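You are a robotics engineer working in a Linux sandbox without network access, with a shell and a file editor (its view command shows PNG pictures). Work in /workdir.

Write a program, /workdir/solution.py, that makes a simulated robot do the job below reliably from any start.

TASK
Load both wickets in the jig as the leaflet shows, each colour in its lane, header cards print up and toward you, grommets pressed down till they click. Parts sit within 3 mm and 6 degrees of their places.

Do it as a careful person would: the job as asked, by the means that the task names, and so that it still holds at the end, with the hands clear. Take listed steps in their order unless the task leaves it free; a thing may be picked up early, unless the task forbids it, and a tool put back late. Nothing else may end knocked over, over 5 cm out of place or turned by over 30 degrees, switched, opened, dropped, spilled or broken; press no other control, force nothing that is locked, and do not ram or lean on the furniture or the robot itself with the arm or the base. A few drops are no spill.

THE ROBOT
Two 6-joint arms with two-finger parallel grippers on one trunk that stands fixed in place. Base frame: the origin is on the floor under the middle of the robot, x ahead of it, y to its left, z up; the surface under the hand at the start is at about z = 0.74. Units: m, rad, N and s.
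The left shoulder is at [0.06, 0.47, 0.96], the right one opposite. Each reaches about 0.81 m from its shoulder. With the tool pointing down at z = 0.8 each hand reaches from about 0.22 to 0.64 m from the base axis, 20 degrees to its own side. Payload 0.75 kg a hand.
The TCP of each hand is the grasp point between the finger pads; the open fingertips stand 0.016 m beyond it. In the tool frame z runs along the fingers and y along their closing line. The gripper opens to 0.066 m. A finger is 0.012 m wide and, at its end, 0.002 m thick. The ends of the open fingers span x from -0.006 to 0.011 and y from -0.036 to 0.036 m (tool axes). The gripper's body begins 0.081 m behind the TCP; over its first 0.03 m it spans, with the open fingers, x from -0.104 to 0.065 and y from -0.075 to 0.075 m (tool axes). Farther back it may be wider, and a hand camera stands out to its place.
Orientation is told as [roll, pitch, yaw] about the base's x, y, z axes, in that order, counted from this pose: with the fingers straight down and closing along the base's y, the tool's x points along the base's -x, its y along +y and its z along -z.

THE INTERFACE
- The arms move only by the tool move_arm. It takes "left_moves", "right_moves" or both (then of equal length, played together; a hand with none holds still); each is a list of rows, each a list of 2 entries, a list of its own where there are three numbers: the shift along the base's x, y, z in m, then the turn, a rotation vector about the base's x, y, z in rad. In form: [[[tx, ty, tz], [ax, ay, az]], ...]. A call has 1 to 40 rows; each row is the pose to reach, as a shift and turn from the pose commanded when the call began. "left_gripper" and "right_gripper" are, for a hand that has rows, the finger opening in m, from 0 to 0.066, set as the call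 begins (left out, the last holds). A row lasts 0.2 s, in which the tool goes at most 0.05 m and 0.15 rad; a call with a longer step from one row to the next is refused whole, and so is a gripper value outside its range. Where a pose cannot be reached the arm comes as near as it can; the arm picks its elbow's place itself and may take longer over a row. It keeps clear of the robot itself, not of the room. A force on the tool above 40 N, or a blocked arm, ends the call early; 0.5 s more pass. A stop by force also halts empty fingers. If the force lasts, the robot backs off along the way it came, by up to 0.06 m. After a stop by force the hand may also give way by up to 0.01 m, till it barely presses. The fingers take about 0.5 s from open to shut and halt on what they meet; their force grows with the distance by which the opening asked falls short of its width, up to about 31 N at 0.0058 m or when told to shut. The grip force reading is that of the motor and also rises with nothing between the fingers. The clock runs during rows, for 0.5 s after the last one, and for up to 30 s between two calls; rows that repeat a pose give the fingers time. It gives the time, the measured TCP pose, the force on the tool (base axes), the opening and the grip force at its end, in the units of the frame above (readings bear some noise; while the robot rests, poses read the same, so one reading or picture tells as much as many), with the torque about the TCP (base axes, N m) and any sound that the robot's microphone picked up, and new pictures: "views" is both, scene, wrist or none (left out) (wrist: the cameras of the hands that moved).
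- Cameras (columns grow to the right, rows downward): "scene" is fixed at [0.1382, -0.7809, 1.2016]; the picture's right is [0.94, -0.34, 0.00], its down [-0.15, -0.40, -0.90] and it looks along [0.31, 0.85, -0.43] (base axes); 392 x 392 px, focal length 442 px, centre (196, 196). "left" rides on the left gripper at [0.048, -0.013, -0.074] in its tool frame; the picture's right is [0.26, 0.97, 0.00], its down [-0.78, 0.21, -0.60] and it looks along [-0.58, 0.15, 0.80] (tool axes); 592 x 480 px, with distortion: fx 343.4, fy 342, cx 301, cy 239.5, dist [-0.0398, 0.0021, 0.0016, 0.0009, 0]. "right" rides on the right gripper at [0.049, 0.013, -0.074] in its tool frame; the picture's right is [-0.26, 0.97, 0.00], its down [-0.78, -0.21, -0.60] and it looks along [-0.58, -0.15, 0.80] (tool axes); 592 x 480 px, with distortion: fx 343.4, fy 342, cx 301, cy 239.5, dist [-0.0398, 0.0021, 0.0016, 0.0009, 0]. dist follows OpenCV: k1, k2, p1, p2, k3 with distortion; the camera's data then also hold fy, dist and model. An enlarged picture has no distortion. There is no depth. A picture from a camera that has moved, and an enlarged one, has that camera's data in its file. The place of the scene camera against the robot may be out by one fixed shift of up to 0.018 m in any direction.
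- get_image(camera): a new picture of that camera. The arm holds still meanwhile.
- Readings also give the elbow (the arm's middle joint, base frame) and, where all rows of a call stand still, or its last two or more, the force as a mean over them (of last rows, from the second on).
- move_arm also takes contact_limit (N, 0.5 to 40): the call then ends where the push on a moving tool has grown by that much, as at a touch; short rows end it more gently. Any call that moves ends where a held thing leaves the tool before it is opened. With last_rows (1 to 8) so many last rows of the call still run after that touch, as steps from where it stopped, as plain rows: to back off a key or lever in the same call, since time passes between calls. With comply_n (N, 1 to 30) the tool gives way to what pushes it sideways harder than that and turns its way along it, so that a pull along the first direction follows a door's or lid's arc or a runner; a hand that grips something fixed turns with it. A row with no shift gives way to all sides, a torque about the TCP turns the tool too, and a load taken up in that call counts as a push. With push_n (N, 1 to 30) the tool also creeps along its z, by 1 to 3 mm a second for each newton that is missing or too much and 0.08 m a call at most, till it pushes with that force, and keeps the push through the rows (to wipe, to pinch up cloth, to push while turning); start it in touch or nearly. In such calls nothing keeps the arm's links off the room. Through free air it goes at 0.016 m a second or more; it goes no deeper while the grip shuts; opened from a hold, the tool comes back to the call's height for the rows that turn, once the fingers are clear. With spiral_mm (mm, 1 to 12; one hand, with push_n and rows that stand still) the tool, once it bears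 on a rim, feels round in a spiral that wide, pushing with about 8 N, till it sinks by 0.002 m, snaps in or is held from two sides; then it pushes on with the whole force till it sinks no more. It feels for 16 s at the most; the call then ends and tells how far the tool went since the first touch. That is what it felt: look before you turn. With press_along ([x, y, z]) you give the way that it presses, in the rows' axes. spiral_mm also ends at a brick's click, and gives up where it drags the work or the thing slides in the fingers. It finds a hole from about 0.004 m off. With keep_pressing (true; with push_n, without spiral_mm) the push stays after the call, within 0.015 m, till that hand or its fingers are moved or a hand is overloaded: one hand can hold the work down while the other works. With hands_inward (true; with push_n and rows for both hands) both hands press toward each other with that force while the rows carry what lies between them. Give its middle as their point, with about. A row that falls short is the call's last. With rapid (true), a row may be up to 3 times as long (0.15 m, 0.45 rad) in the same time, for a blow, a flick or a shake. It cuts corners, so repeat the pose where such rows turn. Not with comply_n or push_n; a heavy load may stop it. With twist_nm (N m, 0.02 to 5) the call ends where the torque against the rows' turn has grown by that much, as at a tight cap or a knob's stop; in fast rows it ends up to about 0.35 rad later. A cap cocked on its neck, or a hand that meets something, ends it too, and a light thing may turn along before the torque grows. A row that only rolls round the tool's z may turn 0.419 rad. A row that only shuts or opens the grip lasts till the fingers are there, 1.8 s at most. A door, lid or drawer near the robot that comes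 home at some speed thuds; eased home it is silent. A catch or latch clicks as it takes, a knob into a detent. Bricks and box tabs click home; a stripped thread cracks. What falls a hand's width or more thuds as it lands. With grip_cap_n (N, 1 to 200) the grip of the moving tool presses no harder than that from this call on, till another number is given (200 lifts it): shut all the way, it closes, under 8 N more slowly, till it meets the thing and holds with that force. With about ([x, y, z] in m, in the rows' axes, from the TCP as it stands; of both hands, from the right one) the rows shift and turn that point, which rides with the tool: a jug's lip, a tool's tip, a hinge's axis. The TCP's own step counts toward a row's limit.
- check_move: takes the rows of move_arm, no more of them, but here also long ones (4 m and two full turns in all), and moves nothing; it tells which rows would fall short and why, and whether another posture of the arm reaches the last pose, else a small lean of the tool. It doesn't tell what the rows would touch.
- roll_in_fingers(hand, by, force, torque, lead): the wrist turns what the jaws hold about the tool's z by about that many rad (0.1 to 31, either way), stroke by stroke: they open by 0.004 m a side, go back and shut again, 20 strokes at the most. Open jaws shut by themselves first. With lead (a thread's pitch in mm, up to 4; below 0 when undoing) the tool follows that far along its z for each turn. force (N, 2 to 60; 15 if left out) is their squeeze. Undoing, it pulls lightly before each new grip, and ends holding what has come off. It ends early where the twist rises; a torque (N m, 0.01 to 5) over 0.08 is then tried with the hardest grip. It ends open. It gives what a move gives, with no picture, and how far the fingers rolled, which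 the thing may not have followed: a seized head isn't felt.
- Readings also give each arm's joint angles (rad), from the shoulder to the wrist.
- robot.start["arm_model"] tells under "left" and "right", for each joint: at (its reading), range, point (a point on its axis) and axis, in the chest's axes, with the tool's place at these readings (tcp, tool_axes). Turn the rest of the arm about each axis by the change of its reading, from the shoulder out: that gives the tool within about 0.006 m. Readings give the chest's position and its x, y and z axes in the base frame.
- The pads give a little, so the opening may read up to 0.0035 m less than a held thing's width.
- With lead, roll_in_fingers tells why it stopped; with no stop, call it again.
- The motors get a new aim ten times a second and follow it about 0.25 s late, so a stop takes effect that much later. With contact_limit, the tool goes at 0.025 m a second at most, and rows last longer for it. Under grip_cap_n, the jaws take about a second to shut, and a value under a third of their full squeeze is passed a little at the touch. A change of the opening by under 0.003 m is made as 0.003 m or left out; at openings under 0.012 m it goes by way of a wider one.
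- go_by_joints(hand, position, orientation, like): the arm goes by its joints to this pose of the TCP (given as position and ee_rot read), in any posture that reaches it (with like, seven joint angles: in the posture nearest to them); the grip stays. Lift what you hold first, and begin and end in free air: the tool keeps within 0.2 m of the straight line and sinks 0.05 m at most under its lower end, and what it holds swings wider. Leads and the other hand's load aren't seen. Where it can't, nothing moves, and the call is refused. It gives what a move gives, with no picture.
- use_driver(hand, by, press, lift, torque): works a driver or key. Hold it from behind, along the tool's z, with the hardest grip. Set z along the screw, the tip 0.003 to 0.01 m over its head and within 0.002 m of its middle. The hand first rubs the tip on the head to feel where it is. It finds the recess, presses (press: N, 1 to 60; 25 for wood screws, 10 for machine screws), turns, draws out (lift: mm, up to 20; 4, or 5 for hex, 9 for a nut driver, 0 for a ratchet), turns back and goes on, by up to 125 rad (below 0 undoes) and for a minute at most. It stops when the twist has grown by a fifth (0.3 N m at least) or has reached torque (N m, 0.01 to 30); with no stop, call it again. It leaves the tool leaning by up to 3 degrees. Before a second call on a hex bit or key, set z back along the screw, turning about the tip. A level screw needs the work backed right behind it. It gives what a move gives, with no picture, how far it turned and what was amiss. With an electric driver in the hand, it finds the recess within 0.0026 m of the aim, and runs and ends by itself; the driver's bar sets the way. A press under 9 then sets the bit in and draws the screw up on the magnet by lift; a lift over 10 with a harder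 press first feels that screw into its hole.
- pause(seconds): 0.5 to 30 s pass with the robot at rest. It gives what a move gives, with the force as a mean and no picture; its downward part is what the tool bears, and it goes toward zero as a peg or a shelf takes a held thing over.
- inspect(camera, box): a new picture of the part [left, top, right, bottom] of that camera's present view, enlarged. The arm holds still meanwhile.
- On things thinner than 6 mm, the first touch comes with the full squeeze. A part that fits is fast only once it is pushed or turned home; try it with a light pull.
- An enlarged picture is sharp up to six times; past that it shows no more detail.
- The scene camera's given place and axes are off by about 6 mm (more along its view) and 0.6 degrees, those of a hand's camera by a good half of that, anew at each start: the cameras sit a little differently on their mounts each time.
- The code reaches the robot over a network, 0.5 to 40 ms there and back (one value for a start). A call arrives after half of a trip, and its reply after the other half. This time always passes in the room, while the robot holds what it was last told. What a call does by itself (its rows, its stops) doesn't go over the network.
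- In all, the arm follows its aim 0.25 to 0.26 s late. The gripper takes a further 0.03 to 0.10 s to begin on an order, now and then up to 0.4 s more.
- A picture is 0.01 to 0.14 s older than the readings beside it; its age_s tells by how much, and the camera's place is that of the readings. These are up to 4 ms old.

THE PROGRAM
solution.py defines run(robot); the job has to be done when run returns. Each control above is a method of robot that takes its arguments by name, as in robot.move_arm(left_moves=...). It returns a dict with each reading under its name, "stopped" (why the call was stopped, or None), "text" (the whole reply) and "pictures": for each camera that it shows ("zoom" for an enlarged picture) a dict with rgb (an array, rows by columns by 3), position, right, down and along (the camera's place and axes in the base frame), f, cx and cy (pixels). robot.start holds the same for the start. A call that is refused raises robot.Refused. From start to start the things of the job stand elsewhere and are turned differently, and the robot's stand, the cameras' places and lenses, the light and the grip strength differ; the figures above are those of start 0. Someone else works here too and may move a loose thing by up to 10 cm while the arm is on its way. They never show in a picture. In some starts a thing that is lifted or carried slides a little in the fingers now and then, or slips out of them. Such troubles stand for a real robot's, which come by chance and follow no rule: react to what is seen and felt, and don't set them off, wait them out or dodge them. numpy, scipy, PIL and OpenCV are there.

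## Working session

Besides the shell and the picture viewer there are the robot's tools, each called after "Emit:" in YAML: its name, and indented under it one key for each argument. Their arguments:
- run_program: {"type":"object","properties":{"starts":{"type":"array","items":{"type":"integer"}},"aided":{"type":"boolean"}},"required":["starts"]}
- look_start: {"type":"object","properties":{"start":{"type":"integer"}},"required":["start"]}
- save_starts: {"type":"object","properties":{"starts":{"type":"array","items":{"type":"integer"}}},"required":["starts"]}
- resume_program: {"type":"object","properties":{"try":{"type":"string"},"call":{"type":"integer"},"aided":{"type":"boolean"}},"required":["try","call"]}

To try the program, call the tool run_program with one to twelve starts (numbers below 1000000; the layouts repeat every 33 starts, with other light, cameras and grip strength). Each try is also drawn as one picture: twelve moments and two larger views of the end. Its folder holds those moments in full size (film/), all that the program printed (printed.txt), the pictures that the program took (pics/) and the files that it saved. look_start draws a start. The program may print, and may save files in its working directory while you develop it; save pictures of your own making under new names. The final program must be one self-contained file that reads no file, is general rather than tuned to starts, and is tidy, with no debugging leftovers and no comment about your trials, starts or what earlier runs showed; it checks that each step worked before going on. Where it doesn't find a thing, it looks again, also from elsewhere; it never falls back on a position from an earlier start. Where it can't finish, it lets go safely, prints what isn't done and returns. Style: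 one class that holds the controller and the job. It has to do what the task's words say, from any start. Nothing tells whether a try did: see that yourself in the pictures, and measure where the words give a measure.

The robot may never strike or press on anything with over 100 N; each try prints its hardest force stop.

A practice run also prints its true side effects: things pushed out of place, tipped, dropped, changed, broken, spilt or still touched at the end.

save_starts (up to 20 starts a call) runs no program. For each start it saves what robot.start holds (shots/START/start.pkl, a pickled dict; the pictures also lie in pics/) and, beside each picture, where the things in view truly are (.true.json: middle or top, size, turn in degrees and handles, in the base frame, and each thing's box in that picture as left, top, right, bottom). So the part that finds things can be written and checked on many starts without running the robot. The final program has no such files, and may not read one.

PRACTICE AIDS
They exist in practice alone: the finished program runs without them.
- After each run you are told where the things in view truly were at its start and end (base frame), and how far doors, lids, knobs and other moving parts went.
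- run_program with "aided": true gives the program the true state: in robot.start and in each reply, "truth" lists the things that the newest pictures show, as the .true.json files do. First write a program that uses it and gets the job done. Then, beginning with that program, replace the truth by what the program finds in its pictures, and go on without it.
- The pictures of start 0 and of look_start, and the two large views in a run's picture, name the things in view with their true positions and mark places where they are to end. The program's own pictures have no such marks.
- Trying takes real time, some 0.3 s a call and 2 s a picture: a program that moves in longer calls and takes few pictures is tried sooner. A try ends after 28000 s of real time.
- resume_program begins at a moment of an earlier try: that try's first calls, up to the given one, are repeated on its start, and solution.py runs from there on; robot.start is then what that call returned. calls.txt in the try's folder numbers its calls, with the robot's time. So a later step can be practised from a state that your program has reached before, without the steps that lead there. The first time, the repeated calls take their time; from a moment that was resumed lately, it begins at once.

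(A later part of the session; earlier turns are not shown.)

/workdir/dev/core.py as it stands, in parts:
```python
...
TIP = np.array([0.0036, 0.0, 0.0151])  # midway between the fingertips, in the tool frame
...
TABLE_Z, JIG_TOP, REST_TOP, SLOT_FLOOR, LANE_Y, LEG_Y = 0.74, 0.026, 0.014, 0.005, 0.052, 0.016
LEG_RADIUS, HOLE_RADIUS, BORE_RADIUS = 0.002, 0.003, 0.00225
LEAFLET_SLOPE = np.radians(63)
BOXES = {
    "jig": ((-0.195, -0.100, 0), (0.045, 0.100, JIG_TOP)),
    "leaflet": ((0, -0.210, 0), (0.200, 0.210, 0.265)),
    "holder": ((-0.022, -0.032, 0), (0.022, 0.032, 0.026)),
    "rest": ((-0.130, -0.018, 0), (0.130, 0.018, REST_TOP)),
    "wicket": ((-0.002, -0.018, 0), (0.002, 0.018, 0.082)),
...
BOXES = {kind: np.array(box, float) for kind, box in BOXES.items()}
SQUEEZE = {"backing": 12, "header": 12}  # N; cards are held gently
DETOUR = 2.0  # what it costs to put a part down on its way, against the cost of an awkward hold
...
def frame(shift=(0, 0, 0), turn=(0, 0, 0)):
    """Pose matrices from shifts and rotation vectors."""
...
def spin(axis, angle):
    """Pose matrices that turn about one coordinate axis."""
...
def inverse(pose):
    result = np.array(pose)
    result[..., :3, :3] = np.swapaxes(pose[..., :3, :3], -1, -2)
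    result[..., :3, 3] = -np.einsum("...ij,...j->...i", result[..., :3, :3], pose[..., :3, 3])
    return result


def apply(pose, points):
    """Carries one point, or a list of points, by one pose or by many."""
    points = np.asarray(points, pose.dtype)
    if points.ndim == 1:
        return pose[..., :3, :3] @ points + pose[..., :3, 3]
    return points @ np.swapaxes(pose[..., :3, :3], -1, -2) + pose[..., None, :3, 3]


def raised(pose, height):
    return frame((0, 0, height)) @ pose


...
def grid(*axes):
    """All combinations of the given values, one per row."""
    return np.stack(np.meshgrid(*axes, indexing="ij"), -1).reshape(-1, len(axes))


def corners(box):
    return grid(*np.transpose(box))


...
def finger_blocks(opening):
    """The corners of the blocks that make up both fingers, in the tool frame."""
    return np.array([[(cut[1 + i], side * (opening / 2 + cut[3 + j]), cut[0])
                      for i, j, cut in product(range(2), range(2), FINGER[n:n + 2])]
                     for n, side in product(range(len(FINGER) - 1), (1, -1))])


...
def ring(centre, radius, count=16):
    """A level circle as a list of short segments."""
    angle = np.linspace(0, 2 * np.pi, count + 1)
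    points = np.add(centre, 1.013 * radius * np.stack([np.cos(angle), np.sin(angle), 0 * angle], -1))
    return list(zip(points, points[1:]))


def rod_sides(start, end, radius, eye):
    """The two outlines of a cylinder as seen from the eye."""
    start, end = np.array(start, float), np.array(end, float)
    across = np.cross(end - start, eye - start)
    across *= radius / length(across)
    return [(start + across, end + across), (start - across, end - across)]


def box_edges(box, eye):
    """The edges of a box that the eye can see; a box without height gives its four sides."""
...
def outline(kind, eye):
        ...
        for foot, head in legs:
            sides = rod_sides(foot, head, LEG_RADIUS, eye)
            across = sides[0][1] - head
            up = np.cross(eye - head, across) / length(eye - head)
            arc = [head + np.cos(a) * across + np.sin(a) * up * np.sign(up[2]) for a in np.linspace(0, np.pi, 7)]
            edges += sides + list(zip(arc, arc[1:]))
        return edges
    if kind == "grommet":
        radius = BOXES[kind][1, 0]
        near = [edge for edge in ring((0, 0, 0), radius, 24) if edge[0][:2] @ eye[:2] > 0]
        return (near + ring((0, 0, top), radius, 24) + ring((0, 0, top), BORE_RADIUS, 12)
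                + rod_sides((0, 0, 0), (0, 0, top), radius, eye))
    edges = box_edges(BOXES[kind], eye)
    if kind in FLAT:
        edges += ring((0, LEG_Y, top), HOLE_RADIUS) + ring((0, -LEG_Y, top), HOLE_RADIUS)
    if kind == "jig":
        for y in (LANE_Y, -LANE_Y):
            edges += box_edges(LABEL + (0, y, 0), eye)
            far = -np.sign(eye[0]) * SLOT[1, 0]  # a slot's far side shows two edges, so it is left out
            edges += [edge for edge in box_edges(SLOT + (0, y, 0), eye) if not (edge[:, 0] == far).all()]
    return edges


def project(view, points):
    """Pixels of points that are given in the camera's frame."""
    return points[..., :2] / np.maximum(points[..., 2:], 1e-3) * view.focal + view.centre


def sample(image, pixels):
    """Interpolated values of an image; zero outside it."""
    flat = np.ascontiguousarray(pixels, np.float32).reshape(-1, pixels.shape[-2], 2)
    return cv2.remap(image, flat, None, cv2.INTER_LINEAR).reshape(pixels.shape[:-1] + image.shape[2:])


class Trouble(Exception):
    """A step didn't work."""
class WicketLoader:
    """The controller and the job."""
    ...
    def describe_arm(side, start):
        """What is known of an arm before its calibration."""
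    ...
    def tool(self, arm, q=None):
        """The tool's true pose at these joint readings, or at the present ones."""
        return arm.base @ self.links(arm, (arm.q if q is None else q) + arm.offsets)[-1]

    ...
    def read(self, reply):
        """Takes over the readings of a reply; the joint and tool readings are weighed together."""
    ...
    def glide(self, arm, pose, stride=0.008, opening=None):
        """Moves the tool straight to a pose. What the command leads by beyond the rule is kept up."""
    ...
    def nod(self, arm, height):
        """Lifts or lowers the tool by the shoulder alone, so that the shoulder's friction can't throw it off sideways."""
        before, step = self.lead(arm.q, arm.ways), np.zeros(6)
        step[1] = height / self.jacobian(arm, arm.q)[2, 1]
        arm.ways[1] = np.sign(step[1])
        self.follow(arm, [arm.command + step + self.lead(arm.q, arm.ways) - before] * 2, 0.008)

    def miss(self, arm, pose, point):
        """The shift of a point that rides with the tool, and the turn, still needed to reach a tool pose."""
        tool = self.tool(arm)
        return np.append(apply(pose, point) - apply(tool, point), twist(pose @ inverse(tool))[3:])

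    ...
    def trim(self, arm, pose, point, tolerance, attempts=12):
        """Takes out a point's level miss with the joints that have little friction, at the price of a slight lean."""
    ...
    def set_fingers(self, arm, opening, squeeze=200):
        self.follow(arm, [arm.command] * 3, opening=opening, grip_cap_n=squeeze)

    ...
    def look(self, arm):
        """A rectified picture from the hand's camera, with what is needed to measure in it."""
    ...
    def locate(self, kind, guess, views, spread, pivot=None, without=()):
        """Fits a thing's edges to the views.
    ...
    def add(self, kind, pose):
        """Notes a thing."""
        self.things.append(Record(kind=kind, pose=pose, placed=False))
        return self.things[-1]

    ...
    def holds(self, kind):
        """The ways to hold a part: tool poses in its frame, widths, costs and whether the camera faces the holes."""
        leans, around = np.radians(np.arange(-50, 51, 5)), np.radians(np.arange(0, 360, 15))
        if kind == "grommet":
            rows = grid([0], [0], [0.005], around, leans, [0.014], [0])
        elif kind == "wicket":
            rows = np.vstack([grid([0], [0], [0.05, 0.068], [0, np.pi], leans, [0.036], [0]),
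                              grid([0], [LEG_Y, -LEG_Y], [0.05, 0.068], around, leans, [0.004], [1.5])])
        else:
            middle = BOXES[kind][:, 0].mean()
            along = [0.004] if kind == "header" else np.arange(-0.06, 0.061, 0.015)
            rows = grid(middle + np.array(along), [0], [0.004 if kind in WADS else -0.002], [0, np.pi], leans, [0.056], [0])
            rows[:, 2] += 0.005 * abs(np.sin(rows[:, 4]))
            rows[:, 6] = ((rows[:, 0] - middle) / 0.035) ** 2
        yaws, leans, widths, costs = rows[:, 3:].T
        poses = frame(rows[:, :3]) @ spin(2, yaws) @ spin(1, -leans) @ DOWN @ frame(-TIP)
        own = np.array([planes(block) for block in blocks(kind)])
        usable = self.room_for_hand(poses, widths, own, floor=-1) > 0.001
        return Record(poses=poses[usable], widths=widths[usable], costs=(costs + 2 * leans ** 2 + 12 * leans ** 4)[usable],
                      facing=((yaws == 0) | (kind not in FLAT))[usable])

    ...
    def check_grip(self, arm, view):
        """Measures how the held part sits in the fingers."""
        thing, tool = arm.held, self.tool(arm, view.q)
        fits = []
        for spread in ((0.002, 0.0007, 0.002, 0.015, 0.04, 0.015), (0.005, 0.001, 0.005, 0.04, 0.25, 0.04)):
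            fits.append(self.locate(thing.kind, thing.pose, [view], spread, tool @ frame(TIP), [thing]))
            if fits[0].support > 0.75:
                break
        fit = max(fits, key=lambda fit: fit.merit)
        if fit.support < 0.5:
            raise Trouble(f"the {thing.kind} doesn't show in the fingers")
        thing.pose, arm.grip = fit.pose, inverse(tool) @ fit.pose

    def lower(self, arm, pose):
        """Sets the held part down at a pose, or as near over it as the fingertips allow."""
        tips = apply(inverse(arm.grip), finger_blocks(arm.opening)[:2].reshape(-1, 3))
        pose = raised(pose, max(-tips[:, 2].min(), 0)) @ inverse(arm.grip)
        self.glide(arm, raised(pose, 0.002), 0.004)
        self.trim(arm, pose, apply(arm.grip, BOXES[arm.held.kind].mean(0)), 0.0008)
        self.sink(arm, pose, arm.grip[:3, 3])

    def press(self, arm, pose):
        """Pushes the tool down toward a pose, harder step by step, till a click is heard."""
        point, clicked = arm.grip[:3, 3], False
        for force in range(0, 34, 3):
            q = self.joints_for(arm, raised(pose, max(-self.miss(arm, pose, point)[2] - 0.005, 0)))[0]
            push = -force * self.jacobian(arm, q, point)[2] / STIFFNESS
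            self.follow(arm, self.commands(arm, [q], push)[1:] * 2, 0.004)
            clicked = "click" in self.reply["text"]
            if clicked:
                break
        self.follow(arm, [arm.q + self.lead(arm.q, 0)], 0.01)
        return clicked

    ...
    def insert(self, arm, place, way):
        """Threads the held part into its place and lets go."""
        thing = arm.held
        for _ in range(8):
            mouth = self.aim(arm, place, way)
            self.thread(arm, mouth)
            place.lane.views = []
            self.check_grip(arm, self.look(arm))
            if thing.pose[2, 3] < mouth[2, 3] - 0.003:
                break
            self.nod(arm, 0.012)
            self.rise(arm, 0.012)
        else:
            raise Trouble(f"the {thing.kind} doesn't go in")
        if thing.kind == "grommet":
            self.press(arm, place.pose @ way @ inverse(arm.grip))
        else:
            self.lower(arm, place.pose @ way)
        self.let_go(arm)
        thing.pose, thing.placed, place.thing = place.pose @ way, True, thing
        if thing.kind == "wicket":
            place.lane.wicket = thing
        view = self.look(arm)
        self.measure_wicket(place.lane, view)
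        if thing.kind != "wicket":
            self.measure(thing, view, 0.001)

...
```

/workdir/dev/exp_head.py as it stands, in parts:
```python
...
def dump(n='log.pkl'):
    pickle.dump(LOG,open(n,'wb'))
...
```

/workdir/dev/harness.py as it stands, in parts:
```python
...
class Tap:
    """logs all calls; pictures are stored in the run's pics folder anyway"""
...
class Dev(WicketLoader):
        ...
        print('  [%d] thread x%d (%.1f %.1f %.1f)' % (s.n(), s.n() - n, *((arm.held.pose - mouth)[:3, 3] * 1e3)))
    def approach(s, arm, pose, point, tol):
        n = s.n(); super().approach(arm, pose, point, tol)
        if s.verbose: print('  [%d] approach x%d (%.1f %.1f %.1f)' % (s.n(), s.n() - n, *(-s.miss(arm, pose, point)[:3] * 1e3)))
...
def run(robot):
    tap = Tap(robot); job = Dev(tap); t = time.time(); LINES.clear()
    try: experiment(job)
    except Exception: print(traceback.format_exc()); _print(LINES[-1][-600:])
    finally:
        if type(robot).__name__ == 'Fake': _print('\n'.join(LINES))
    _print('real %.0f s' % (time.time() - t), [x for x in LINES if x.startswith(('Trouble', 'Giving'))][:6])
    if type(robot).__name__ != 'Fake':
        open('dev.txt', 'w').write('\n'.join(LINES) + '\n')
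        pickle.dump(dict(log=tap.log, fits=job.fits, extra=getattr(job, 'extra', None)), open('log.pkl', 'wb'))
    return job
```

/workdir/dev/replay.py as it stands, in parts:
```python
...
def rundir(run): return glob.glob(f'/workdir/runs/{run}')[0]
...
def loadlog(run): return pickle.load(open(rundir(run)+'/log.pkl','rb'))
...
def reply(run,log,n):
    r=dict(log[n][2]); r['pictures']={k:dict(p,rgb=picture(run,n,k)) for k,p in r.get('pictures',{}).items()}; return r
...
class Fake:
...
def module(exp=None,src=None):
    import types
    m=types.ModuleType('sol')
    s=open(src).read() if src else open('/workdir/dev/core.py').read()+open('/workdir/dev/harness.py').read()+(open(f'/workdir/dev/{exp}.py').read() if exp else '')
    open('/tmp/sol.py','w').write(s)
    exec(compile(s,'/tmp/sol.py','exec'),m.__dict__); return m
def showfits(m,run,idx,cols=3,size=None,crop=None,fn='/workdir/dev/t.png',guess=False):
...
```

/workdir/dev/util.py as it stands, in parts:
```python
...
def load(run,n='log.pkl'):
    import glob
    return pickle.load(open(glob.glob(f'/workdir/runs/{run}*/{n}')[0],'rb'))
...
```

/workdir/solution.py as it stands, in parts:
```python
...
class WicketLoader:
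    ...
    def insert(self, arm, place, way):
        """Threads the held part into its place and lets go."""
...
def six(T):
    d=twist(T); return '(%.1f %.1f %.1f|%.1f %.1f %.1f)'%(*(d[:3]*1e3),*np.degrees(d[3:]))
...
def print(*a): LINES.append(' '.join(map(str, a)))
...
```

View /workdir/runs/026_start0/film.png

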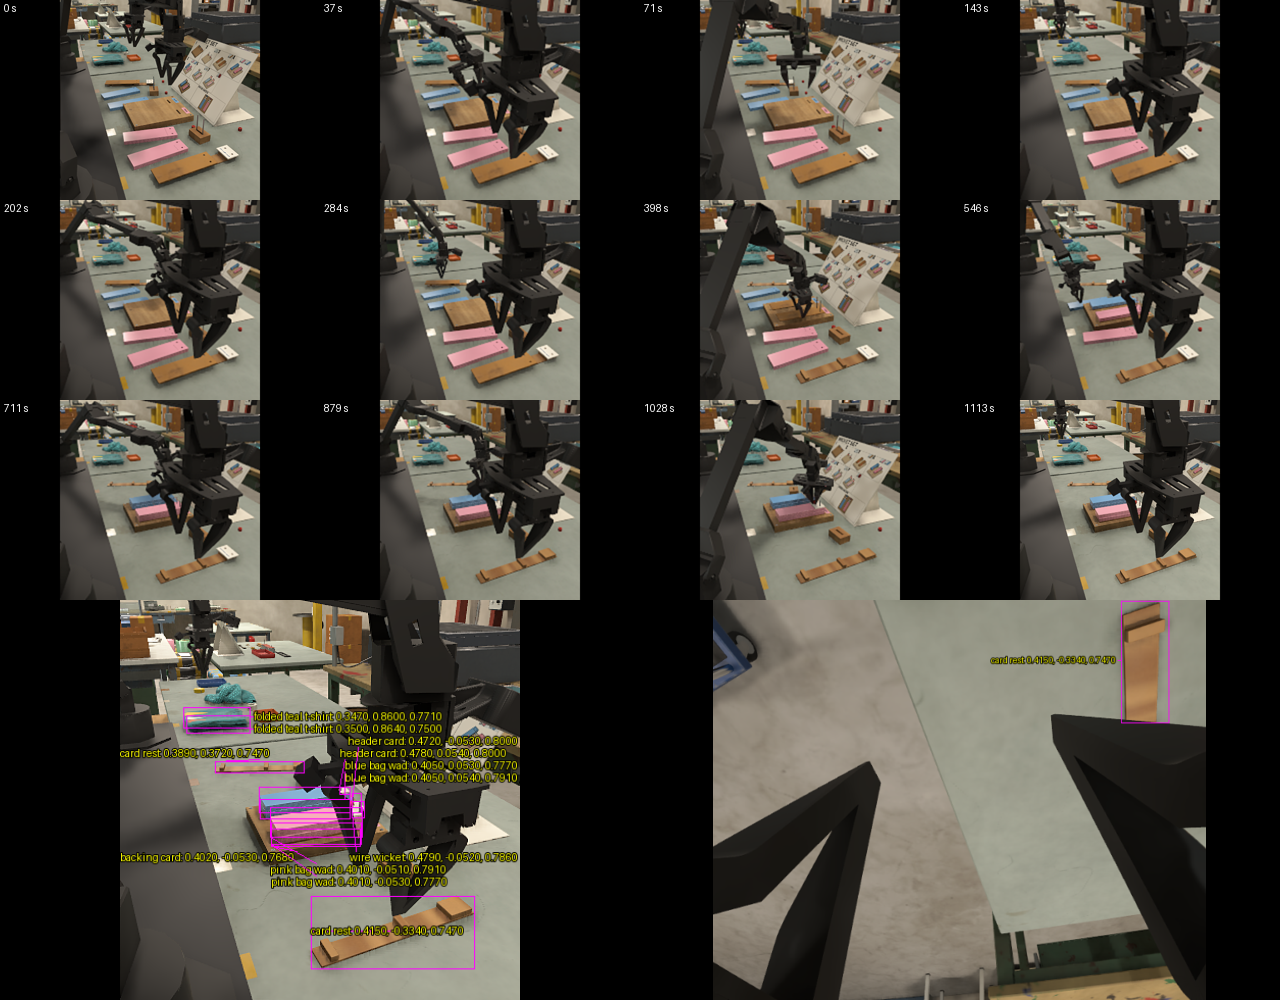

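```bash
cd /workdir; cat > dev/sf.py <<'E'
import sys; sys.path.insert(0,'/workdir/dev')
from replay import *
run=sys.argv[1]; m=module(src=rundir(run)+'/solution.py')
crop=int(sys.argv[2]); idx=[int(x) for x in sys.argv[3].split(',')]
showfits(m,run,idx,cols=4 if crop else 3,crop=(crop,) if crop else None,guess=len(sys.argv)>4,size=None if crop else (444,360))
D=loadlog(run)
for i in idx:
    f=D['fits'][i]; n=f['views'][-1][0]; key={'blue':'blue','pink':'pink','wicket':'wicket','grommet':'grommet'}.get(f['kind'],f['kind'])
    print(i,n,m.six(f['pose']),[([round(1000*x) for x in t['centre']],t['yaw'],t['tilt']) for t in D['log'][n][2].get('truth',[]) if key in t['name']])
E
python dev/sf.py 026_start0 130 145,146,147,149,151,161,167,171
```

```text
145 533 (87.8 341.8 -0.8|0.0 -0.0 -0.0) [([522, 185, 746], -3.0, 0), ([566, 341, 746], -178.0, 0), ([652, -222, 746], -171.0, 0), ([498, -150, 746], 122.0, 0)]
146 547 (87.7 341.4 31.3|-0.6 -1.1 0.0) [([522, 185, 746], -3.0, 0), ([565, 341, 778], -178.0, 1), ([652, -222, 746], -171.0, 0), ([498, -150, 746], 122.0, 0)]
147 547 (90.3 341.3 26.6|-0.0 2.6 -0.1) [([522, 185, 746], -3.0, 0), ([565, 341, 778], -178.0, 1), ([652, -222, 746], -171.0, 0), ([498, -150, 746], 122.0, 0)]
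149 550 (11.5 60.3 94.0|0.5 0.9 -29.9) [([522, 185, 746], -3.0, 0), ([486, 63, 847], 153.0, 2), ([652, -222, 746], -171.0, 0), ([498, -150, 746], 122.0, 0)]
151 572 (-3.3 69.5 79.4|0.7 1.5 -30.7) [([522, 185, 746], -3.0, 0), ([472, 72, 833], 152.0, 2), ([652, -222, 746], -171.0, 0), ([498, -150, 746], 122.0, 0)]
161 624 (-1.3 36.8 81.1|0.4 0.6 -30.4) [([474, 42, 833], -38.0, 5), ([463, 79, 808], 154.0, 0), ([652, -222, 746], -171.0, 0), ([498, -150, 746], 122.0, 0)]
167 656 (18.0 -148.0 32.7|3.3 -0.0 -0.0) [([472, 51, 808], -39.0, 0), ([467, 80, 808], 154.0, 0), ([652, -222, 746], -171.0, 0), ([496, -150, 781], 120.0, 0)]
171 687 (2.5 -33.7 79.4|-6.8 4.7 -30.1) [([472, 51, 808], -39.0, 0), ([467, 80, 808], 154.0, 0), ([652, -222, 746], -171.0, 0), ([478, -36, 832], 89.0, 3)]
```

View /workdir/dev/t.png

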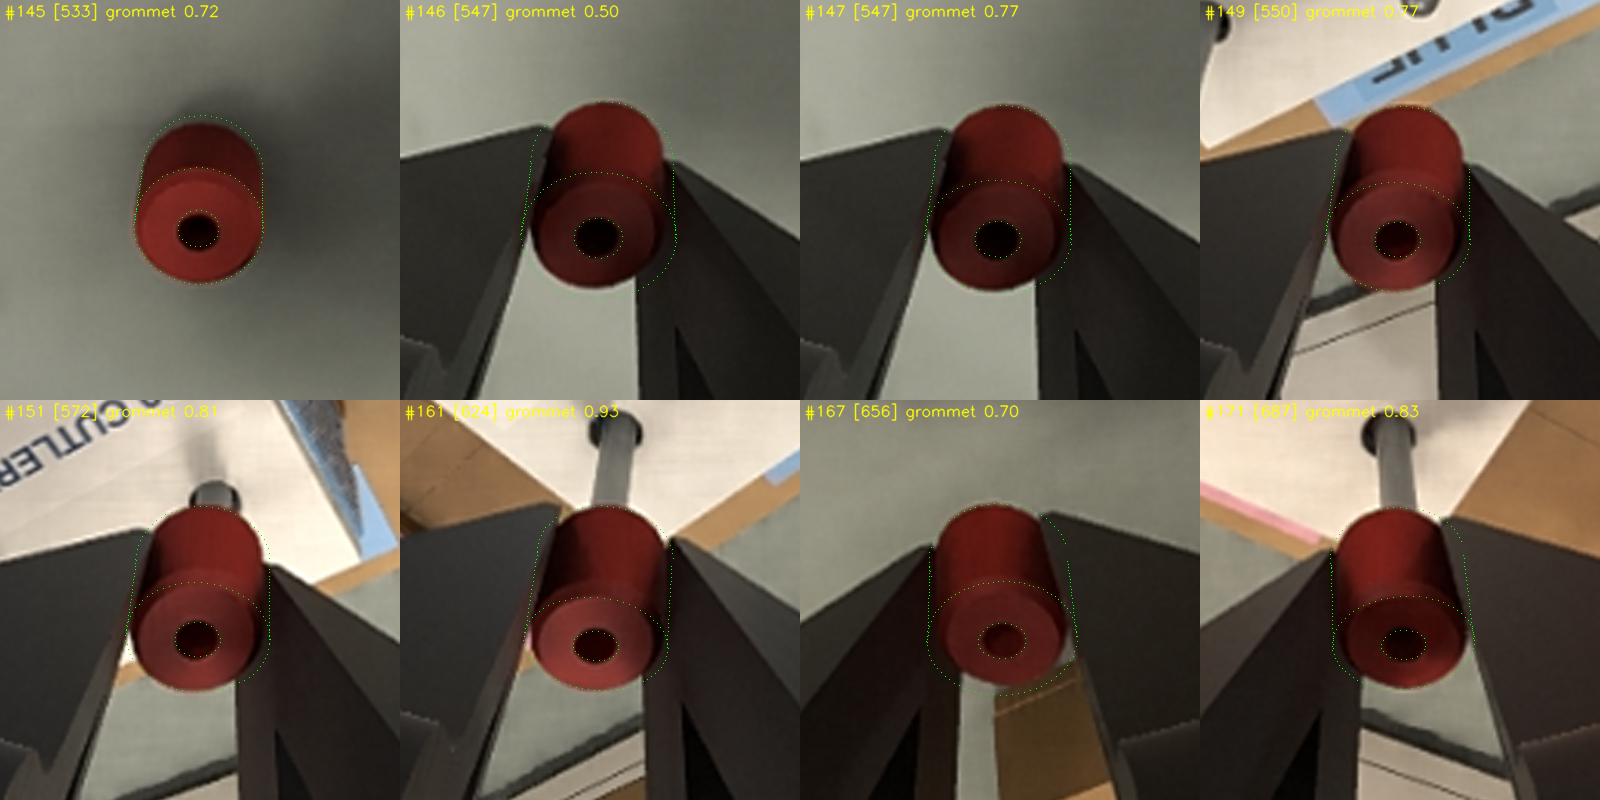

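```bash
cd /workdir; cat > solution.py <<'E'
import numpy as np, pickle
def run(robot):
    out=[]
    for box in ([240,150,360,270],[250,60,370,180]):
        r=robot.inspect(camera='left',box=box); p=r['pictures']['zoom']; out.append(p)
        print({k:(v.shape if k=='rgb' else v) for k,v in p.items()})
    p=robot.get_image(camera='left')['pictures']['left']; out.append(p); print({k:(v.shape if k=='rgb' else v) for k,v in p.items()})
    pickle.dump(out,open('zoom.pkl','wb'))
E
```

```text
(no output)
```

Emit:
resume_program:
  try: "026_start0"
  call: 550
  aided: true

```text
start 0: the program ran to its end; ended at 836 s after 3 calls; force stops 0; side effects: wk grommet01 is still touched; picture: runs/027_start0/film.png
truly, at the start (base frame, m): wire wicket middle [0.467, 0.214, 0.786], turned -106.0 degrees; backing card middle [0.345, 0.386, 0.756], turned -107.0 degrees; blue bag wad middle [0.319, 0.13, 0.747], turned -88.0 degrees; blue bag wad middle [0.308, 0.257, 0.747], turned -81.0 degrees; header card middle [0.49, 0.341, 0.756], turned -107.0 degrees; wire wicket middle [0.487, -0.211, 0.786], turned -81.0 degrees; backing card middle [0.368, -0.337, 0.756], turned -86.0 degrees; pink bag wad middle [0.329, -0.143, 0.747], turned -98.0 degrees; pink bag wad middle [0.322, -0.247, 0.747], turned -83.0 degrees; header card middle [0.52, -0.326, 0.756], turned -86.0 degrees; rubber grommet middle [0.522, 0.185, 0.746], turned -3.0 degrees; rubber grommet middle [0.652, -0.222, 0.746], turned -171.0 degrees; rubber grommet middle [0.498, -0.15, 0.746], turned 122.0 degrees; wire holder middle [0.487, -0.211, 0.753], turned -81.0 degrees; card rest middle [0.415, -0.334, 0.747], turned -86.0 degrees; wire holder middle [0.467, 0.214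, 0.753], turned -106.0 degrees
truly, at the end (base frame, m): wire wicket middle [0.48, 0.052, 0.786], turned -90.0 degrees; backing card middle [0.402, 0.053, 0.768], turned -90.0 degrees; blue bag wad middle [0.403, 0.053, 0.791], turned -90.0 degrees; blue bag wad middle [0.402, 0.052, 0.777], turned -90.0 degrees; header card middle [0.475, 0.052, 0.8], turned -90.0 degrees; wire wicket middle [0.48, -0.053, 0.787], turned -90.0 degrees; backing card middle [0.403, -0.052, 0.768], turned -90.0 degrees; pink bag wad middle [0.402, -0.055, 0.791], turned -90.0 degrees; pink bag wad middle [0.402, -0.052, 0.777], turned -90.0 degrees; header card middle [0.475, -0.055, 0.8], turned -90.0 degrees; rubber grommet middle [0.522, 0.185, 0.746], turned -3.0 degrees; rubber grommet middle [0.486, 0.063, 0.847], turned 153.0 degrees; rubber grommet middle [0.652, -0.222, 0.746], turned -171.0 degrees; leaflet middle [0.672, 0.042, 0.873], turned -90.0 degrees; wire holder middle [0.486, -0.212, 0.753], turned -81.0 degrees; card rest middle [0.389, 0.372, 0.747], turned -107.0 degrees
{'position': array([0.4307, 0.0929, 0.9229]), 'right': array([ 0.5412,  0.8409, -0.0055]), 'down': array([ 0.5412, -0.3433,  0.7677]), 'along': array([ 0.6436, -0.4184, -0.6408]), 'f': 1369.6, 'cx': 300.1, 'cy': 360.4, 'age_s': 0.046, 'rgb': (483, 592, 3)}
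{'position': array([0.4307, 0.093 , 0.9228]), 'right': array([ 0.5412,  0.8409, -0.0054]), 'down': array([ 0.5412, -0.3434,  0.7676]), 'along': array([ 0.6436, -0.4183, -0.6409]), 'f': 1346.3, 'cx': 260.5, 'cy': 717.1, 'age_s': 0.032, 'rgb': (483, 592, 3)}
{'position': array([0.4307, 0.093 , 0.9227]), 'right': array([ 0.5412,  0.8409, -0.0054]), 'down': array([ 0.5413, -0.3435,  0.7675]), 'along': array([ 0.6435, -0.4182, -0.641 ]), 'f': 343.4, 'cx': 301.0, 'cy': 239.5, 'fy': 342.0, 'dist': array([-0.0398,  0.0021,  0.0016,  0.0009,  0.    ]), 'model': 'radial', 'age_s': 0.052, 'rgb': (480, 592, 3)}
```

```bash
cd /workdir; python - <<'E'
import pickle,cv2,numpy as np
o=pickle.load(open('runs/027_start0/zoom.pkl','rb'))
cv2.imwrite('dev/t.png',np.hstack([p['rgb'][:,:,::-1] for p in o[:2]]))
E
```

```text
(no output)
```

View /workdir/dev/t.png

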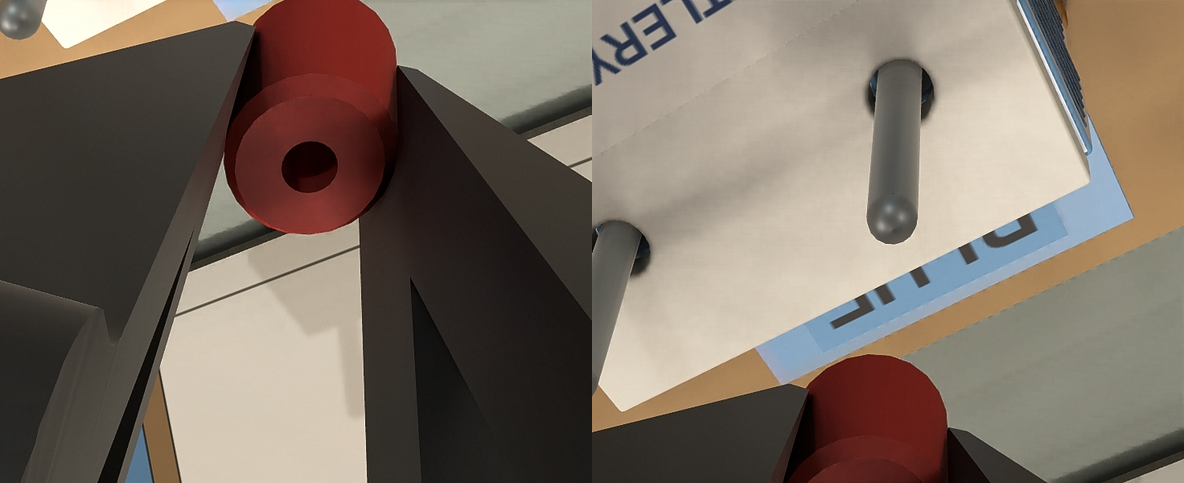

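```bash
cd /workdir; cat > dev/t12.py <<'E'
import sys; sys.path.insert(0,'/workdir/dev')
from replay import *
from scipy.optimize import least_squares
m=module(); D=loadlog('026_start0'); o=pickle.load(open('runs/027_start0/zoom.pkl','rb'))
cam=D['fits'][149]['views'][-1][2]
print('cam',m.six(cam))
ims=[]
def circ(r,z,n=90): a=np.linspace(0,2*np.pi,n); return np.c_[r*np.cos(a),r*np.sin(a),z+0*a]
pose=m.frame((0.0064,0.0628,0.1008),(0.01,0.02,0))
for p in o[:2]:
    v=m.Record(focal=p['f']*2,centre=np.array([p['cx'],p['cy']])*2-.5); im=cv2.resize(p['rgb'],None,fx=2,fy=2,interpolation=cv2.INTER_CUBIC)
    im=np.clip((im/255.)**0.6*255,0,255).astype('u1')
    for r,z,c in ((.007,.0105,(0,255,0)),(.007,.0015,(0,255,0)),(.0055,.012,(0,255,255)),(.0022,.012,(255,255,0)),(.0055,0,(0,255,255))):
        for u in m.project(v,m.apply(m.inverse(cam)@pose,circ(r,z))): cv2.circle(im,(int(u[0]+.5),int(u[1]+.5)),1,c,-1)
    ims.append(im)
cv2.imwrite('dev/t.png',np.hstack([ims[0][:520,380:900],ims[1][446:,330:850]])[:,:,::-1])
print(m.apply(m.inverse(cam)@pose,(0,0,.012)))
E
python dev/t12.py
```

```text
cam (-45.3 96.4 185.2|115.6 68.3 27.5)
[ 0.0003 -0.0132  0.0944]
```

View /workdir/dev/t.png

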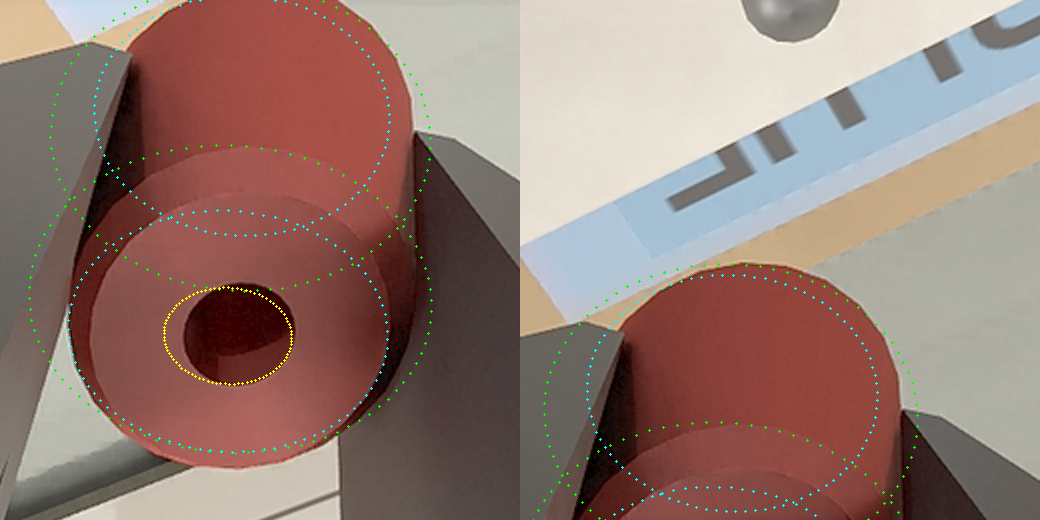

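```bash
cd /workdir; python - <<'E'
s=open('dev/core.py').read()
def rep(a,b):
    global s
    assert s.count(a)==1,(s.count(a),a)
    s=s.replace(a,b)
def cut(a,b,new):
    global s
    i=s.index(a); j=s.index(b,i) if b else len(s)
    s=s[:i]+new+s[j:]
rep('LEG_RADIUS, HOLE_RADIUS, BORE_RADIUS = 0.002, 0.003, 0.00225','LEG_RADIUS, HOLE_RADIUS, BORE_RADIUS = 0.002, 0.003, 0.0022\nCHAMFER, SQUASH = (0.001, 0.0015), 0.0046  # a grommet\'s rims, across and along; the share by which a newton flattens it')
rep('''    points = np.add(centre, 1.013 * radius * np.stack''','''    radius *= 1 + (np.pi / count) ** 2 / 2  # the segments' middles lie on the circle
    points = np.add(centre, radius * np.stack''')
cut('''        radius = BOXES[kind][1, 0]
        near =''','    edges = box_edges(BOXES[kind], eye)','''        radius = BOXES[kind][1, 0]
        face, rim, far_rim = abs(top * (eye[2] < top / 2) - np.array([top, top - CHAMFER[1], CHAMFER[1]]))
        edges = rod_sides((0, 0, rim), (0, 0, far_rim), radius, eye) + ring((0, 0, rim), radius, 24)
        edges += [edge for edge in ring((0, 0, far_rim), radius, 24) if (edge[0] + edge[1])[:2] @ eye[:2] > 0]
        if not 0 < eye[2] < top:
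            edges += ring((0, 0, face), radius - CHAMFER[0], 12) + ring((0, 0, face), BORE_RADIUS, 12)
        return edges
''')
cut('''        fits = []
        for spread in''','    def lower(','''        force = self.reply[arm.side + "_grip_force"] * (thing.kind == "grommet")
        squash = inverse(arm.grip) @ np.diag([1, 1 - SQUASH * force, 1, 1]) @ arm.grip
        fits = []
        for spread in ((0.002, 0.0007, 0.002, 0.015, 0.04, 0.015), (0.005, 0.001, 0.005, 0.04, 0.25, 0.04)):
            fits.append(self.locate(thing.kind, thing.pose @ squash, [view], spread, tool @ frame(TIP), [thing]))
            if fits[0].support > 0.75:
                break
        fit = max(fits, key=lambda fit: fit.merit)
        if fit.support < 0.5:
            raise Trouble(f"the {thing.kind} doesn't show in the fingers")
        thing.pose = fit.pose @ np.linalg.inv(squash)
        arm.grip = inverse(tool) @ thing.pose

''')
cut('''        """Sets the held part down at a pose''','    def press(','''        """Brings the held part to just over a pose, or as near to it as the fingertips allow."""
        tips = apply(pose @ inverse(arm.grip), finger_blocks(arm.opening)[:2].reshape(-1, 3))
        bottom = apply(pose, corners(BOXES[arm.held.kind]))[:, 2].min()
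        pose = raised(pose, max(bottom - tips[:, 2].min(), 0)) @ inverse(arm.grip)
        middle = apply(arm.grip, BOXES[arm.held.kind].mean(0))
        self.glide(arm, raised(pose, 0.003), 0.004)
        for _ in range(6):
            self.trim(arm, pose, middle, 0.0007, 5)
            if self.miss(arm, pose, middle)[2] > -0.002:
                return
            self.nod(arm, -0.002)

''')
rep('SQUEEZE = {"backing": 12, "header": 12}  # N; cards are held gently','SQUEEZE = {"backing": 12, "header": 12, "grommet": 9}  # N; cards and rubber are held gently')
open('dev/core.py','w').write(s)
h=open('dev/harness.py').read()
h=h.replace("tap = Tap(robot); job = Dev(tap);","tap = Tap(robot); job = restore(tap) if 'STATE' in globals() else Dev(tap);")
h=h.replace("def run(robot):",'''def restore(tap):
    import base64, zlib
    job = Dev.__new__(Dev); job.__dict__.update(pickle.loads(zlib.decompress(base64.b64decode(STATE)))); job.robot = tap
    for arm in job.arms: arm.rectify = Dev.describe_arm(arm.side, job.start0).rectify
    job.read(tap.start); job.get_ready = lambda: None; job.fetch_grommet = lambda: True
    fill = job.fill; job.fill = lambda place: bool(place.thing) or fill(place)
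    return job
def run(robot):''')
open('dev/harness.py','w').write(h)
open('dev/ckpt.py','w').write('''import sys,io,contextlib,base64,zlib,copy; sys.path.insert(0,'/workdir/dev')
from replay import *
run,call=sys.argv[1],int(sys.argv[2]); m=module(src=rundir(run)+'/solution.py')
old=m.WicketLoader.recover
def recover(s):
    if s.n()>=call:
        d={k:v for k,v in s.__dict__.items() if k not in ('robot','fits','reply','get_ready','fetch_grommet','fill')}
        if 'start0' not in d:
            st=s.robot.start; d['start0']=dict(st,pictures={k:dict(p,rgb=np.zeros(p['rgb'].shape,'u1')) for k,p in st['pictures'].items()})
        for a in s.arms: a.rectify=None; a.sightings=[]
        for l in s.lanes: l.views=[]
        open(f'/workdir/dev/state_{run}_{s.n()}.txt','w').write(base64.b64encode(zlib.compress(pickle.dumps(d))).decode())
        sys.stderr.write(f'checkpoint {run}_{s.n()}\\n'); raise End
    old(s)
m.WicketLoader.recover=recover
with contextlib.redirect_stdout(io.StringIO()):
    try: m.run(Fake(run))
    except End as e: sys.stderr.write(str(e))
''')
open('dev/build.py','w').write('''import sys
s=open('/workdir/dev/core.py').read()
if len(sys.argv)>1: s+=open('/workdir/dev/harness.py').read()+open(f'/workdir/dev/{sys.argv[1]}.py').read()
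if len(sys.argv)>2: s+='\\nSTATE=%r\\n'%open(f'/workdir/dev/state_{sys.argv[2]}.txt').read()
compile(s,'solution.py','exec'); open('/workdir/solution.py','w').write(s); print('built',len(s.splitlines()),'lines')
''')
E
python dev/ckpt.py 026_start0 527
cat > dev/t13.py <<'E'
import sys; sys.path.insert(0,'/workdir/dev')
from replay import *
m=module(); run='026_start0'; D=loadlog(run); st=reply(run,D['log'],0)
import base64,zlib
S=pickle.loads(zlib.decompress(base64.b64decode(open('dev/state_026_start0_527.txt').read())))
job=m.WicketLoader.__new__(m.WicketLoader); job.__dict__.update(S); job.things=[]
for a in job.arms: a.rectify=job.describe_arm(a.side,st).rectify
seen=set()
for i,f in enumerate(D['fits']):
    n,side,cam,fo,ce=f['views'][-1]
    if f['kind']!='grommet' or i<144 or n in seen: continue
    seen.add(n); arm=job.arms[side=='right']; r=reply(run,D['log'],n); job.read(r); job.follow=lambda *a,**k:None
    v=job.look(arm); held=arm.opening<0.02
    tr=[np.array(t['centre'])-(0.480,0,0.746) for t in r['truth'] if 'grommet' in t['name']]; tr=min(tr,key=lambda t:np.linalg.norm(t-f['pose'][:3,3]))
    g=f['guess'].copy(); g[:3,3]=tr
    if held:
        arm.held=m.Record(kind='grommet',pose=g); arm.grip=m.inverse(job.tool(arm))@g; ol=job.locate
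        def loc(*a,**k):
            global fit; fit=ol(*a,**k); return fit
        job.locate=loc
        try: job.check_grip(arm,v)
        except m.Trouble: pass
        p=arm.held.pose; arm.held=None; job.locate=ol
    else:
        fit=job.locate('grommet',g,[v],(.002,.002,.003,.005,.005,1e-4)); p=fit.pose
    print(n,held,'%.2f'%fit.support,fit.count,((p[:3,3]-tr)*1e3).round(1),m.six(m.inverse(job.tool(arm))@p) if held else '')
E
python dev/t13.py
```

```text
532 False 0.94 70 [0.7 0.8 2.1] 
533 False 0.96 70 [0.7 0.8 2.1] 
547 True 0.84 38 [0.1 0.4 2.1] (5.8 -0.1 17.5|-22.2 -168.5 1.3)
550 True 0.89 38 [-0.2  0.5  1.4] (6.0 -0.2 17.3|-22.0 -167.6 0.8)
572 True 0.89 36 [-0.6  0.7  0.6] (5.9 -0.1 17.7|-22.0 -167.3 1.0)
590 False 0.93 68 [0.2 0.  1.4] 
593 False 0.94 70 [0.7 0.7 1.3] 
594 False 0.94 70 [0.7 0.7 1.1] 
605 True 0.82 38 [-0.6  0.8  0.9] (4.7 -0.2 15.6|-42.5 -158.7 6.0)
608 True 0.76 38 [-0.   0.5  0.4] (4.9 -0.3 15.6|-42.5 -156.9 5.6)
624 True 0.79 38 [-0.1  0.3  0.7] (4.8 -0.2 15.8|-42.6 -156.7 5.5)
642 False 0.94 68 [0.3 0.8 0.8] 
647 False 0.96 68 [-0.  -0.3  0.9] 
648 False 0.94 68 [-0.  -0.3  0.9] 
656 True 0.78 36 [ 0.4 -1.3  0.6] (5.2 0.2 16.7|101.4 -132.7 -13.7)
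660 True 0.81 37 [-1.  -1.2  0.5] (5.4 0.3 16.4|101.2 -132.0 -12.8)
687 True 0.78 37 [-0.4 -0.5  0.9] (5.1 0.2 16.4|102.4 -133.8 -11.3)
705 False 0.90 68 [-0.4 -0.8  0.5] 
708 False 0.93 70 [-0.8 -0.4  1. ] 
709 False 0.93 70 [-0.8 -0.4  0.9] 
724 True 0.76 38 [-0.8 -0.6  0.4] (6.4 0.0 16.8|41.6 -153.7 -7.9)
727 True 0.76 38 [-1.  -0.4  0.3] (6.8 0.1 16.3|41.7 -152.3 -7.2)
741 True 0.84 38 [-0.4 -0.2  0.7] (6.7 0.2 16.6|41.4 -151.4 -7.2)
759 False 0.89 66 [-0.3 -1.   0.6] checkpoint 026_start0_527
```

```bash
cd /workdir; cat > dev/t14.py <<'E'
import sys; sys.path.insert(0,'/workdir/dev')
from replay import *
from scipy.optimize import least_squares, minimize
m=module(); D=loadlog('026_start0'); o=pickle.load(open('runs/027_start0/zoom.pkl','rb'))
cam=D['fits'][149]['views'][-1][2]
G=[]
for p in o[:2]:
    im=cv2.GaussianBlur(p['rgb'].astype('f4'),(0,0),1.2); g=np.sqrt(sum((cv2.Sobel(im,cv2.CV_32F,*k,scale=1/8)**2).sum(-1) for k in ((1,0),(0,1))))
    G.append((m.Record(focal=p['f'],centre=np.array([p['cx'],p['cy']])-.5),np.minimum(g,3)))
def circ(r,z,a0=0,a1=360): a=np.radians(np.linspace(a0,a1,120)); return np.c_[r*np.cos(a),r*np.sin(a),z+0*a]
def pts(x):
    T=m.frame(np.array((0.0064,0.0628,0.1008))+x[:3]*1e-3,(0.01+x[3]*.05,0.02+x[4]*.05,0))@m.spin(2,np.radians(-15))@np.diag([1,0.856+x[5]*.1,1,1])
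    rt,cz,rb,cb=6+x[6],1.5+x[7],2.2+x[8],1.5+x[9]
    P=np.vstack([circ(rt,12),circ(rb,12),circ(6.97,12-cz,110,230),circ(6.97,cb,110,210)])*1e-3
    return m.apply(m.inverse(cam)@T,P)
def cost(x,b):
    P=pts(x); return -sum(m.sample(cv2.GaussianBlur(g,(0,0),b),m.project(v,P)[None]).mean() for v,g in G)
x=np.zeros(10); x[0]=.2
for b in (4,2,1): x=minimize(cost,x,args=(b,),method='Powell',options=dict(xtol=1e-2,ftol=1e-4)).x; print(x.round(2),cost(x,b))
ims=[]
for (v,g),p in zip(G,o):
    im=np.clip((cv2.resize(p['rgb'],None,fx=2,fy=2,interpolation=cv2.INTER_CUBIC)/255.)**0.6*255,0,255).astype('u1')
    for u in m.project(v,pts(x))[::3]*2+.5: cv2.circle(im,(int(u[0]+.5),int(u[1]+.5)),1,(0,255,0),-1)
    ims.append(im)
cv2.imwrite('dev/t.png',np.hstack([ims[0][:520,380:900],ims[1][446:,330:850]])[:,:,::-1])
E
python dev/t14.py
```

```text
[ 0.46  0.02 -0.32 -0.77  0.02  0.95  0.01 -0.39 -0.02 -0.17] -2.815095
[ 0.52  0.14 -0.29 -0.89  0.02  0.72  0.02 -0.35  0.21 -0.26] -3.2314472
[ 0.66 -0.1  -0.17 -1.29  0.02  0.57  0.19 -0.08  0.32 -0.78] -3.5007954
```

```bash
cd /workdir; sed -i 's/^seen=set()/m.CHAMFER=eval(sys.argv[1]); m.BORE_RADIUS=eval(sys.argv[2]); seen=set(); R=[]/; s/^    print(n,held.*/    R.append([held,fit.support,*((p[:3,3]-tr)*1e3)]) if n not in (532,533,547) else 0/' dev/t13.py; echo "R=np.array(R); print(sys.argv[1:],[R[R[:,0]==h].mean(0)[[1,4]].round(2) for h in (0,1)],R[:,4].std().round(2))" >> dev/t13.py; for c in "0.001,0.001" "0.0012,0.0012" "0.001,0.0015" "0.0015,0.0015" "0.0007,0.001"; do for b in 0.0021 0.0024; do python dev/t13.py $c $b & done; wait; done
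```

```text
['0.001,0.001', '0.0021'] [array([0.94, 0.04]), array([ 0.94, -0.29])] 0.3
['0.001,0.001', '0.0024'] [array([ 0.93, -0.17]), array([ 0.92, -0.43])] 0.3
['0.0012,0.0012', '0.0024'] [array([0.93, 0.43]), array([0.85, 0.35])] 0.26
['0.0012,0.0012', '0.0021'] [array([0.93, 0.58]), array([0.92, 0.43])] 0.26
['0.001,0.0015', '0.0021'] [array([0.93, 1.03]), array([0.82, 0.79])] 0.33
['0.001,0.0015', '0.0024'] [array([0.86, 0.82]), array([0.79, 0.62])] 0.31
['0.0015,0.0015', '0.0021'] [array([0.82, 1.16]), array([0.84, 1.64])] 0.39
['0.0015,0.0015', '0.0024'] [array([0.74, 0.86]), array([0.72, 1.6 ])] 0.46
['0.0007,0.001', '0.0021'] [array([ 0.9 , -0.05]), array([ 0.84, -0.57])] 0.36
['0.0007,0.001', '0.0024'] [array([ 0.9 , -0.23]), array([ 0.84, -0.77])] 0.36
```

```bash
cd /workdir; python - <<'E'
s=open('dev/core.py').read()
def rep(a,b):
    global s
    assert s.count(a)==1,(s.count(a),a)
    s=s.replace(a,b)
rep("0.002, 0.003, 0.0022\nCHAMFER, SQUASH = (0.001, 0.0015), 0.0046  # a grommet's rims, across and along; the share by which a newton flattens it","0.002, 0.003, 0.0021\nCHAMFER, SQUASH = 0.001, 0.0046  # of a grommet: its rims, and the share by which a newton of grip flattens it")
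rep("[top, top - CHAMFER[1], CHAMFER[1]]","[top, top - CHAMFER, CHAMFER]")
rep("radius - CHAMFER[0]","radius - CHAMFER")
rep("grid([0], [0], [0.005], around","grid([0], [0], [0.0065], around")
rep('''        if thing.kind == "grommet":
            self.press(arm, place.pose @ way @ inverse(arm.grip))
        else:
            self.lower(arm, place.pose @ way)
''','''        self.lower(arm, place.pose @ way)
        if thing.kind == "grommet":
            self.set_fingers(arm, 0)
            self.press(arm, place.pose @ way @ inverse(arm.grip))
''')
open('dev/core.py','w').write(s)
h=open('dev/harness.py').read()
h=h.replace('''    def approach(s, arm''','''    def lower(s, arm, pose):
        n = s.n(); super().lower(arm, pose)
        print('  [%d] lower x%d (%.1f %.1f %.1f)' % (s.n(), s.n() - n, *((arm.held.pose - pose)[:3, 3] * 1e3)), s.reply[arm.side + '_wrist_force'])
    def approach(s, arm''')
open('dev/harness.py','w').write(h)
E
python dev/build.py e2 026_start0_527
```

```text
built 1472 lines
```

Emit:
resume_program:
  try: "026_start0"
  call: 527
  aided: true

```text
start 0: the program ran to its end; ended at 1131 s after 247 calls; force stops 0; side effects: none; picture: runs/028_start0/film.png
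truly, at the start (base frame, m): wire wicket middle [0.467, 0.214, 0.786], turned -106.0 degrees; backing card middle [0.345, 0.386, 0.756], turned -107.0 degrees; blue bag wad middle [0.319, 0.13, 0.747], turned -88.0 degrees; blue bag wad middle [0.308, 0.257, 0.747], turned -81.0 degrees; header card middle [0.49, 0.341, 0.756], turned -107.0 degrees; wire wicket middle [0.487, -0.211, 0.786], turned -81.0 degrees; backing card middle [0.368, -0.337, 0.756], turned -86.0 degrees; pink bag wad middle [0.329, -0.143, 0.747], turned -98.0 degrees; pink bag wad middle [0.322, -0.247, 0.747], turned -83.0 degrees; header card middle [0.52, -0.326, 0.756], turned -86.0 degrees; rubber grommet middle [0.522, 0.185, 0.746], turned -3.0 degrees; rubber grommet middle [0.652, -0.222, 0.746], turned -171.0 degrees; rubber grommet middle [0.498, -0.15, 0.746], turned 122.0 degrees; wire holder middle [0.487, -0.211, 0.753], turned -81.0 degrees; card rest middle [0.415, -0.334, 0.747], turned -86.0 degrees; wire holder middle [0.467, 0.214, 0.753], turned -106.0 degrees
truly, at the end (base frame, m): wire wicket middle [0.479, 0.052, 0.786], turned -90.0 degrees; blue bag wad middle [0.402, 0.053, 0.791], turned -90.0 degrees; blue bag wad middle [0.402, 0.053, 0.777], turned -90.0 degrees; header card middle [0.473, 0.053, 0.8], turned -90.0 degrees; wire wicket middle [0.479, -0.052, 0.786], turned -90.0 degrees; backing card middle [0.403, -0.053, 0.768], turned -90.0 degrees; pink bag wad middle [0.401, -0.052, 0.791], turned -90.0 degrees; pink bag wad middle [0.402, -0.053, 0.777], turned -90.0 degrees; header card middle [0.472, -0.052, 0.8], turned -90.0 degrees; rubber grommet middle [0.479, 0.036, 0.809], turned -24.0 degrees; rubber grommet middle [0.479, 0.068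, 0.809], turned 150.0 degrees; rubber grommet middle [0.477, -0.068, 0.809], turned -159.0 degrees; rubber grommet middle [0.477, -0.036, 0.809], turned 83.0 degrees; card rest middle [0.389, 0.372, 0.747], turned -107.0 degrees; card rest middle [0.415, -0.334, 0.747], turned -86.0 degrees; folded teal t-shirt middle [0.347, 0.86, 0.771], turned -89.0 degrees
real 196 s []
```

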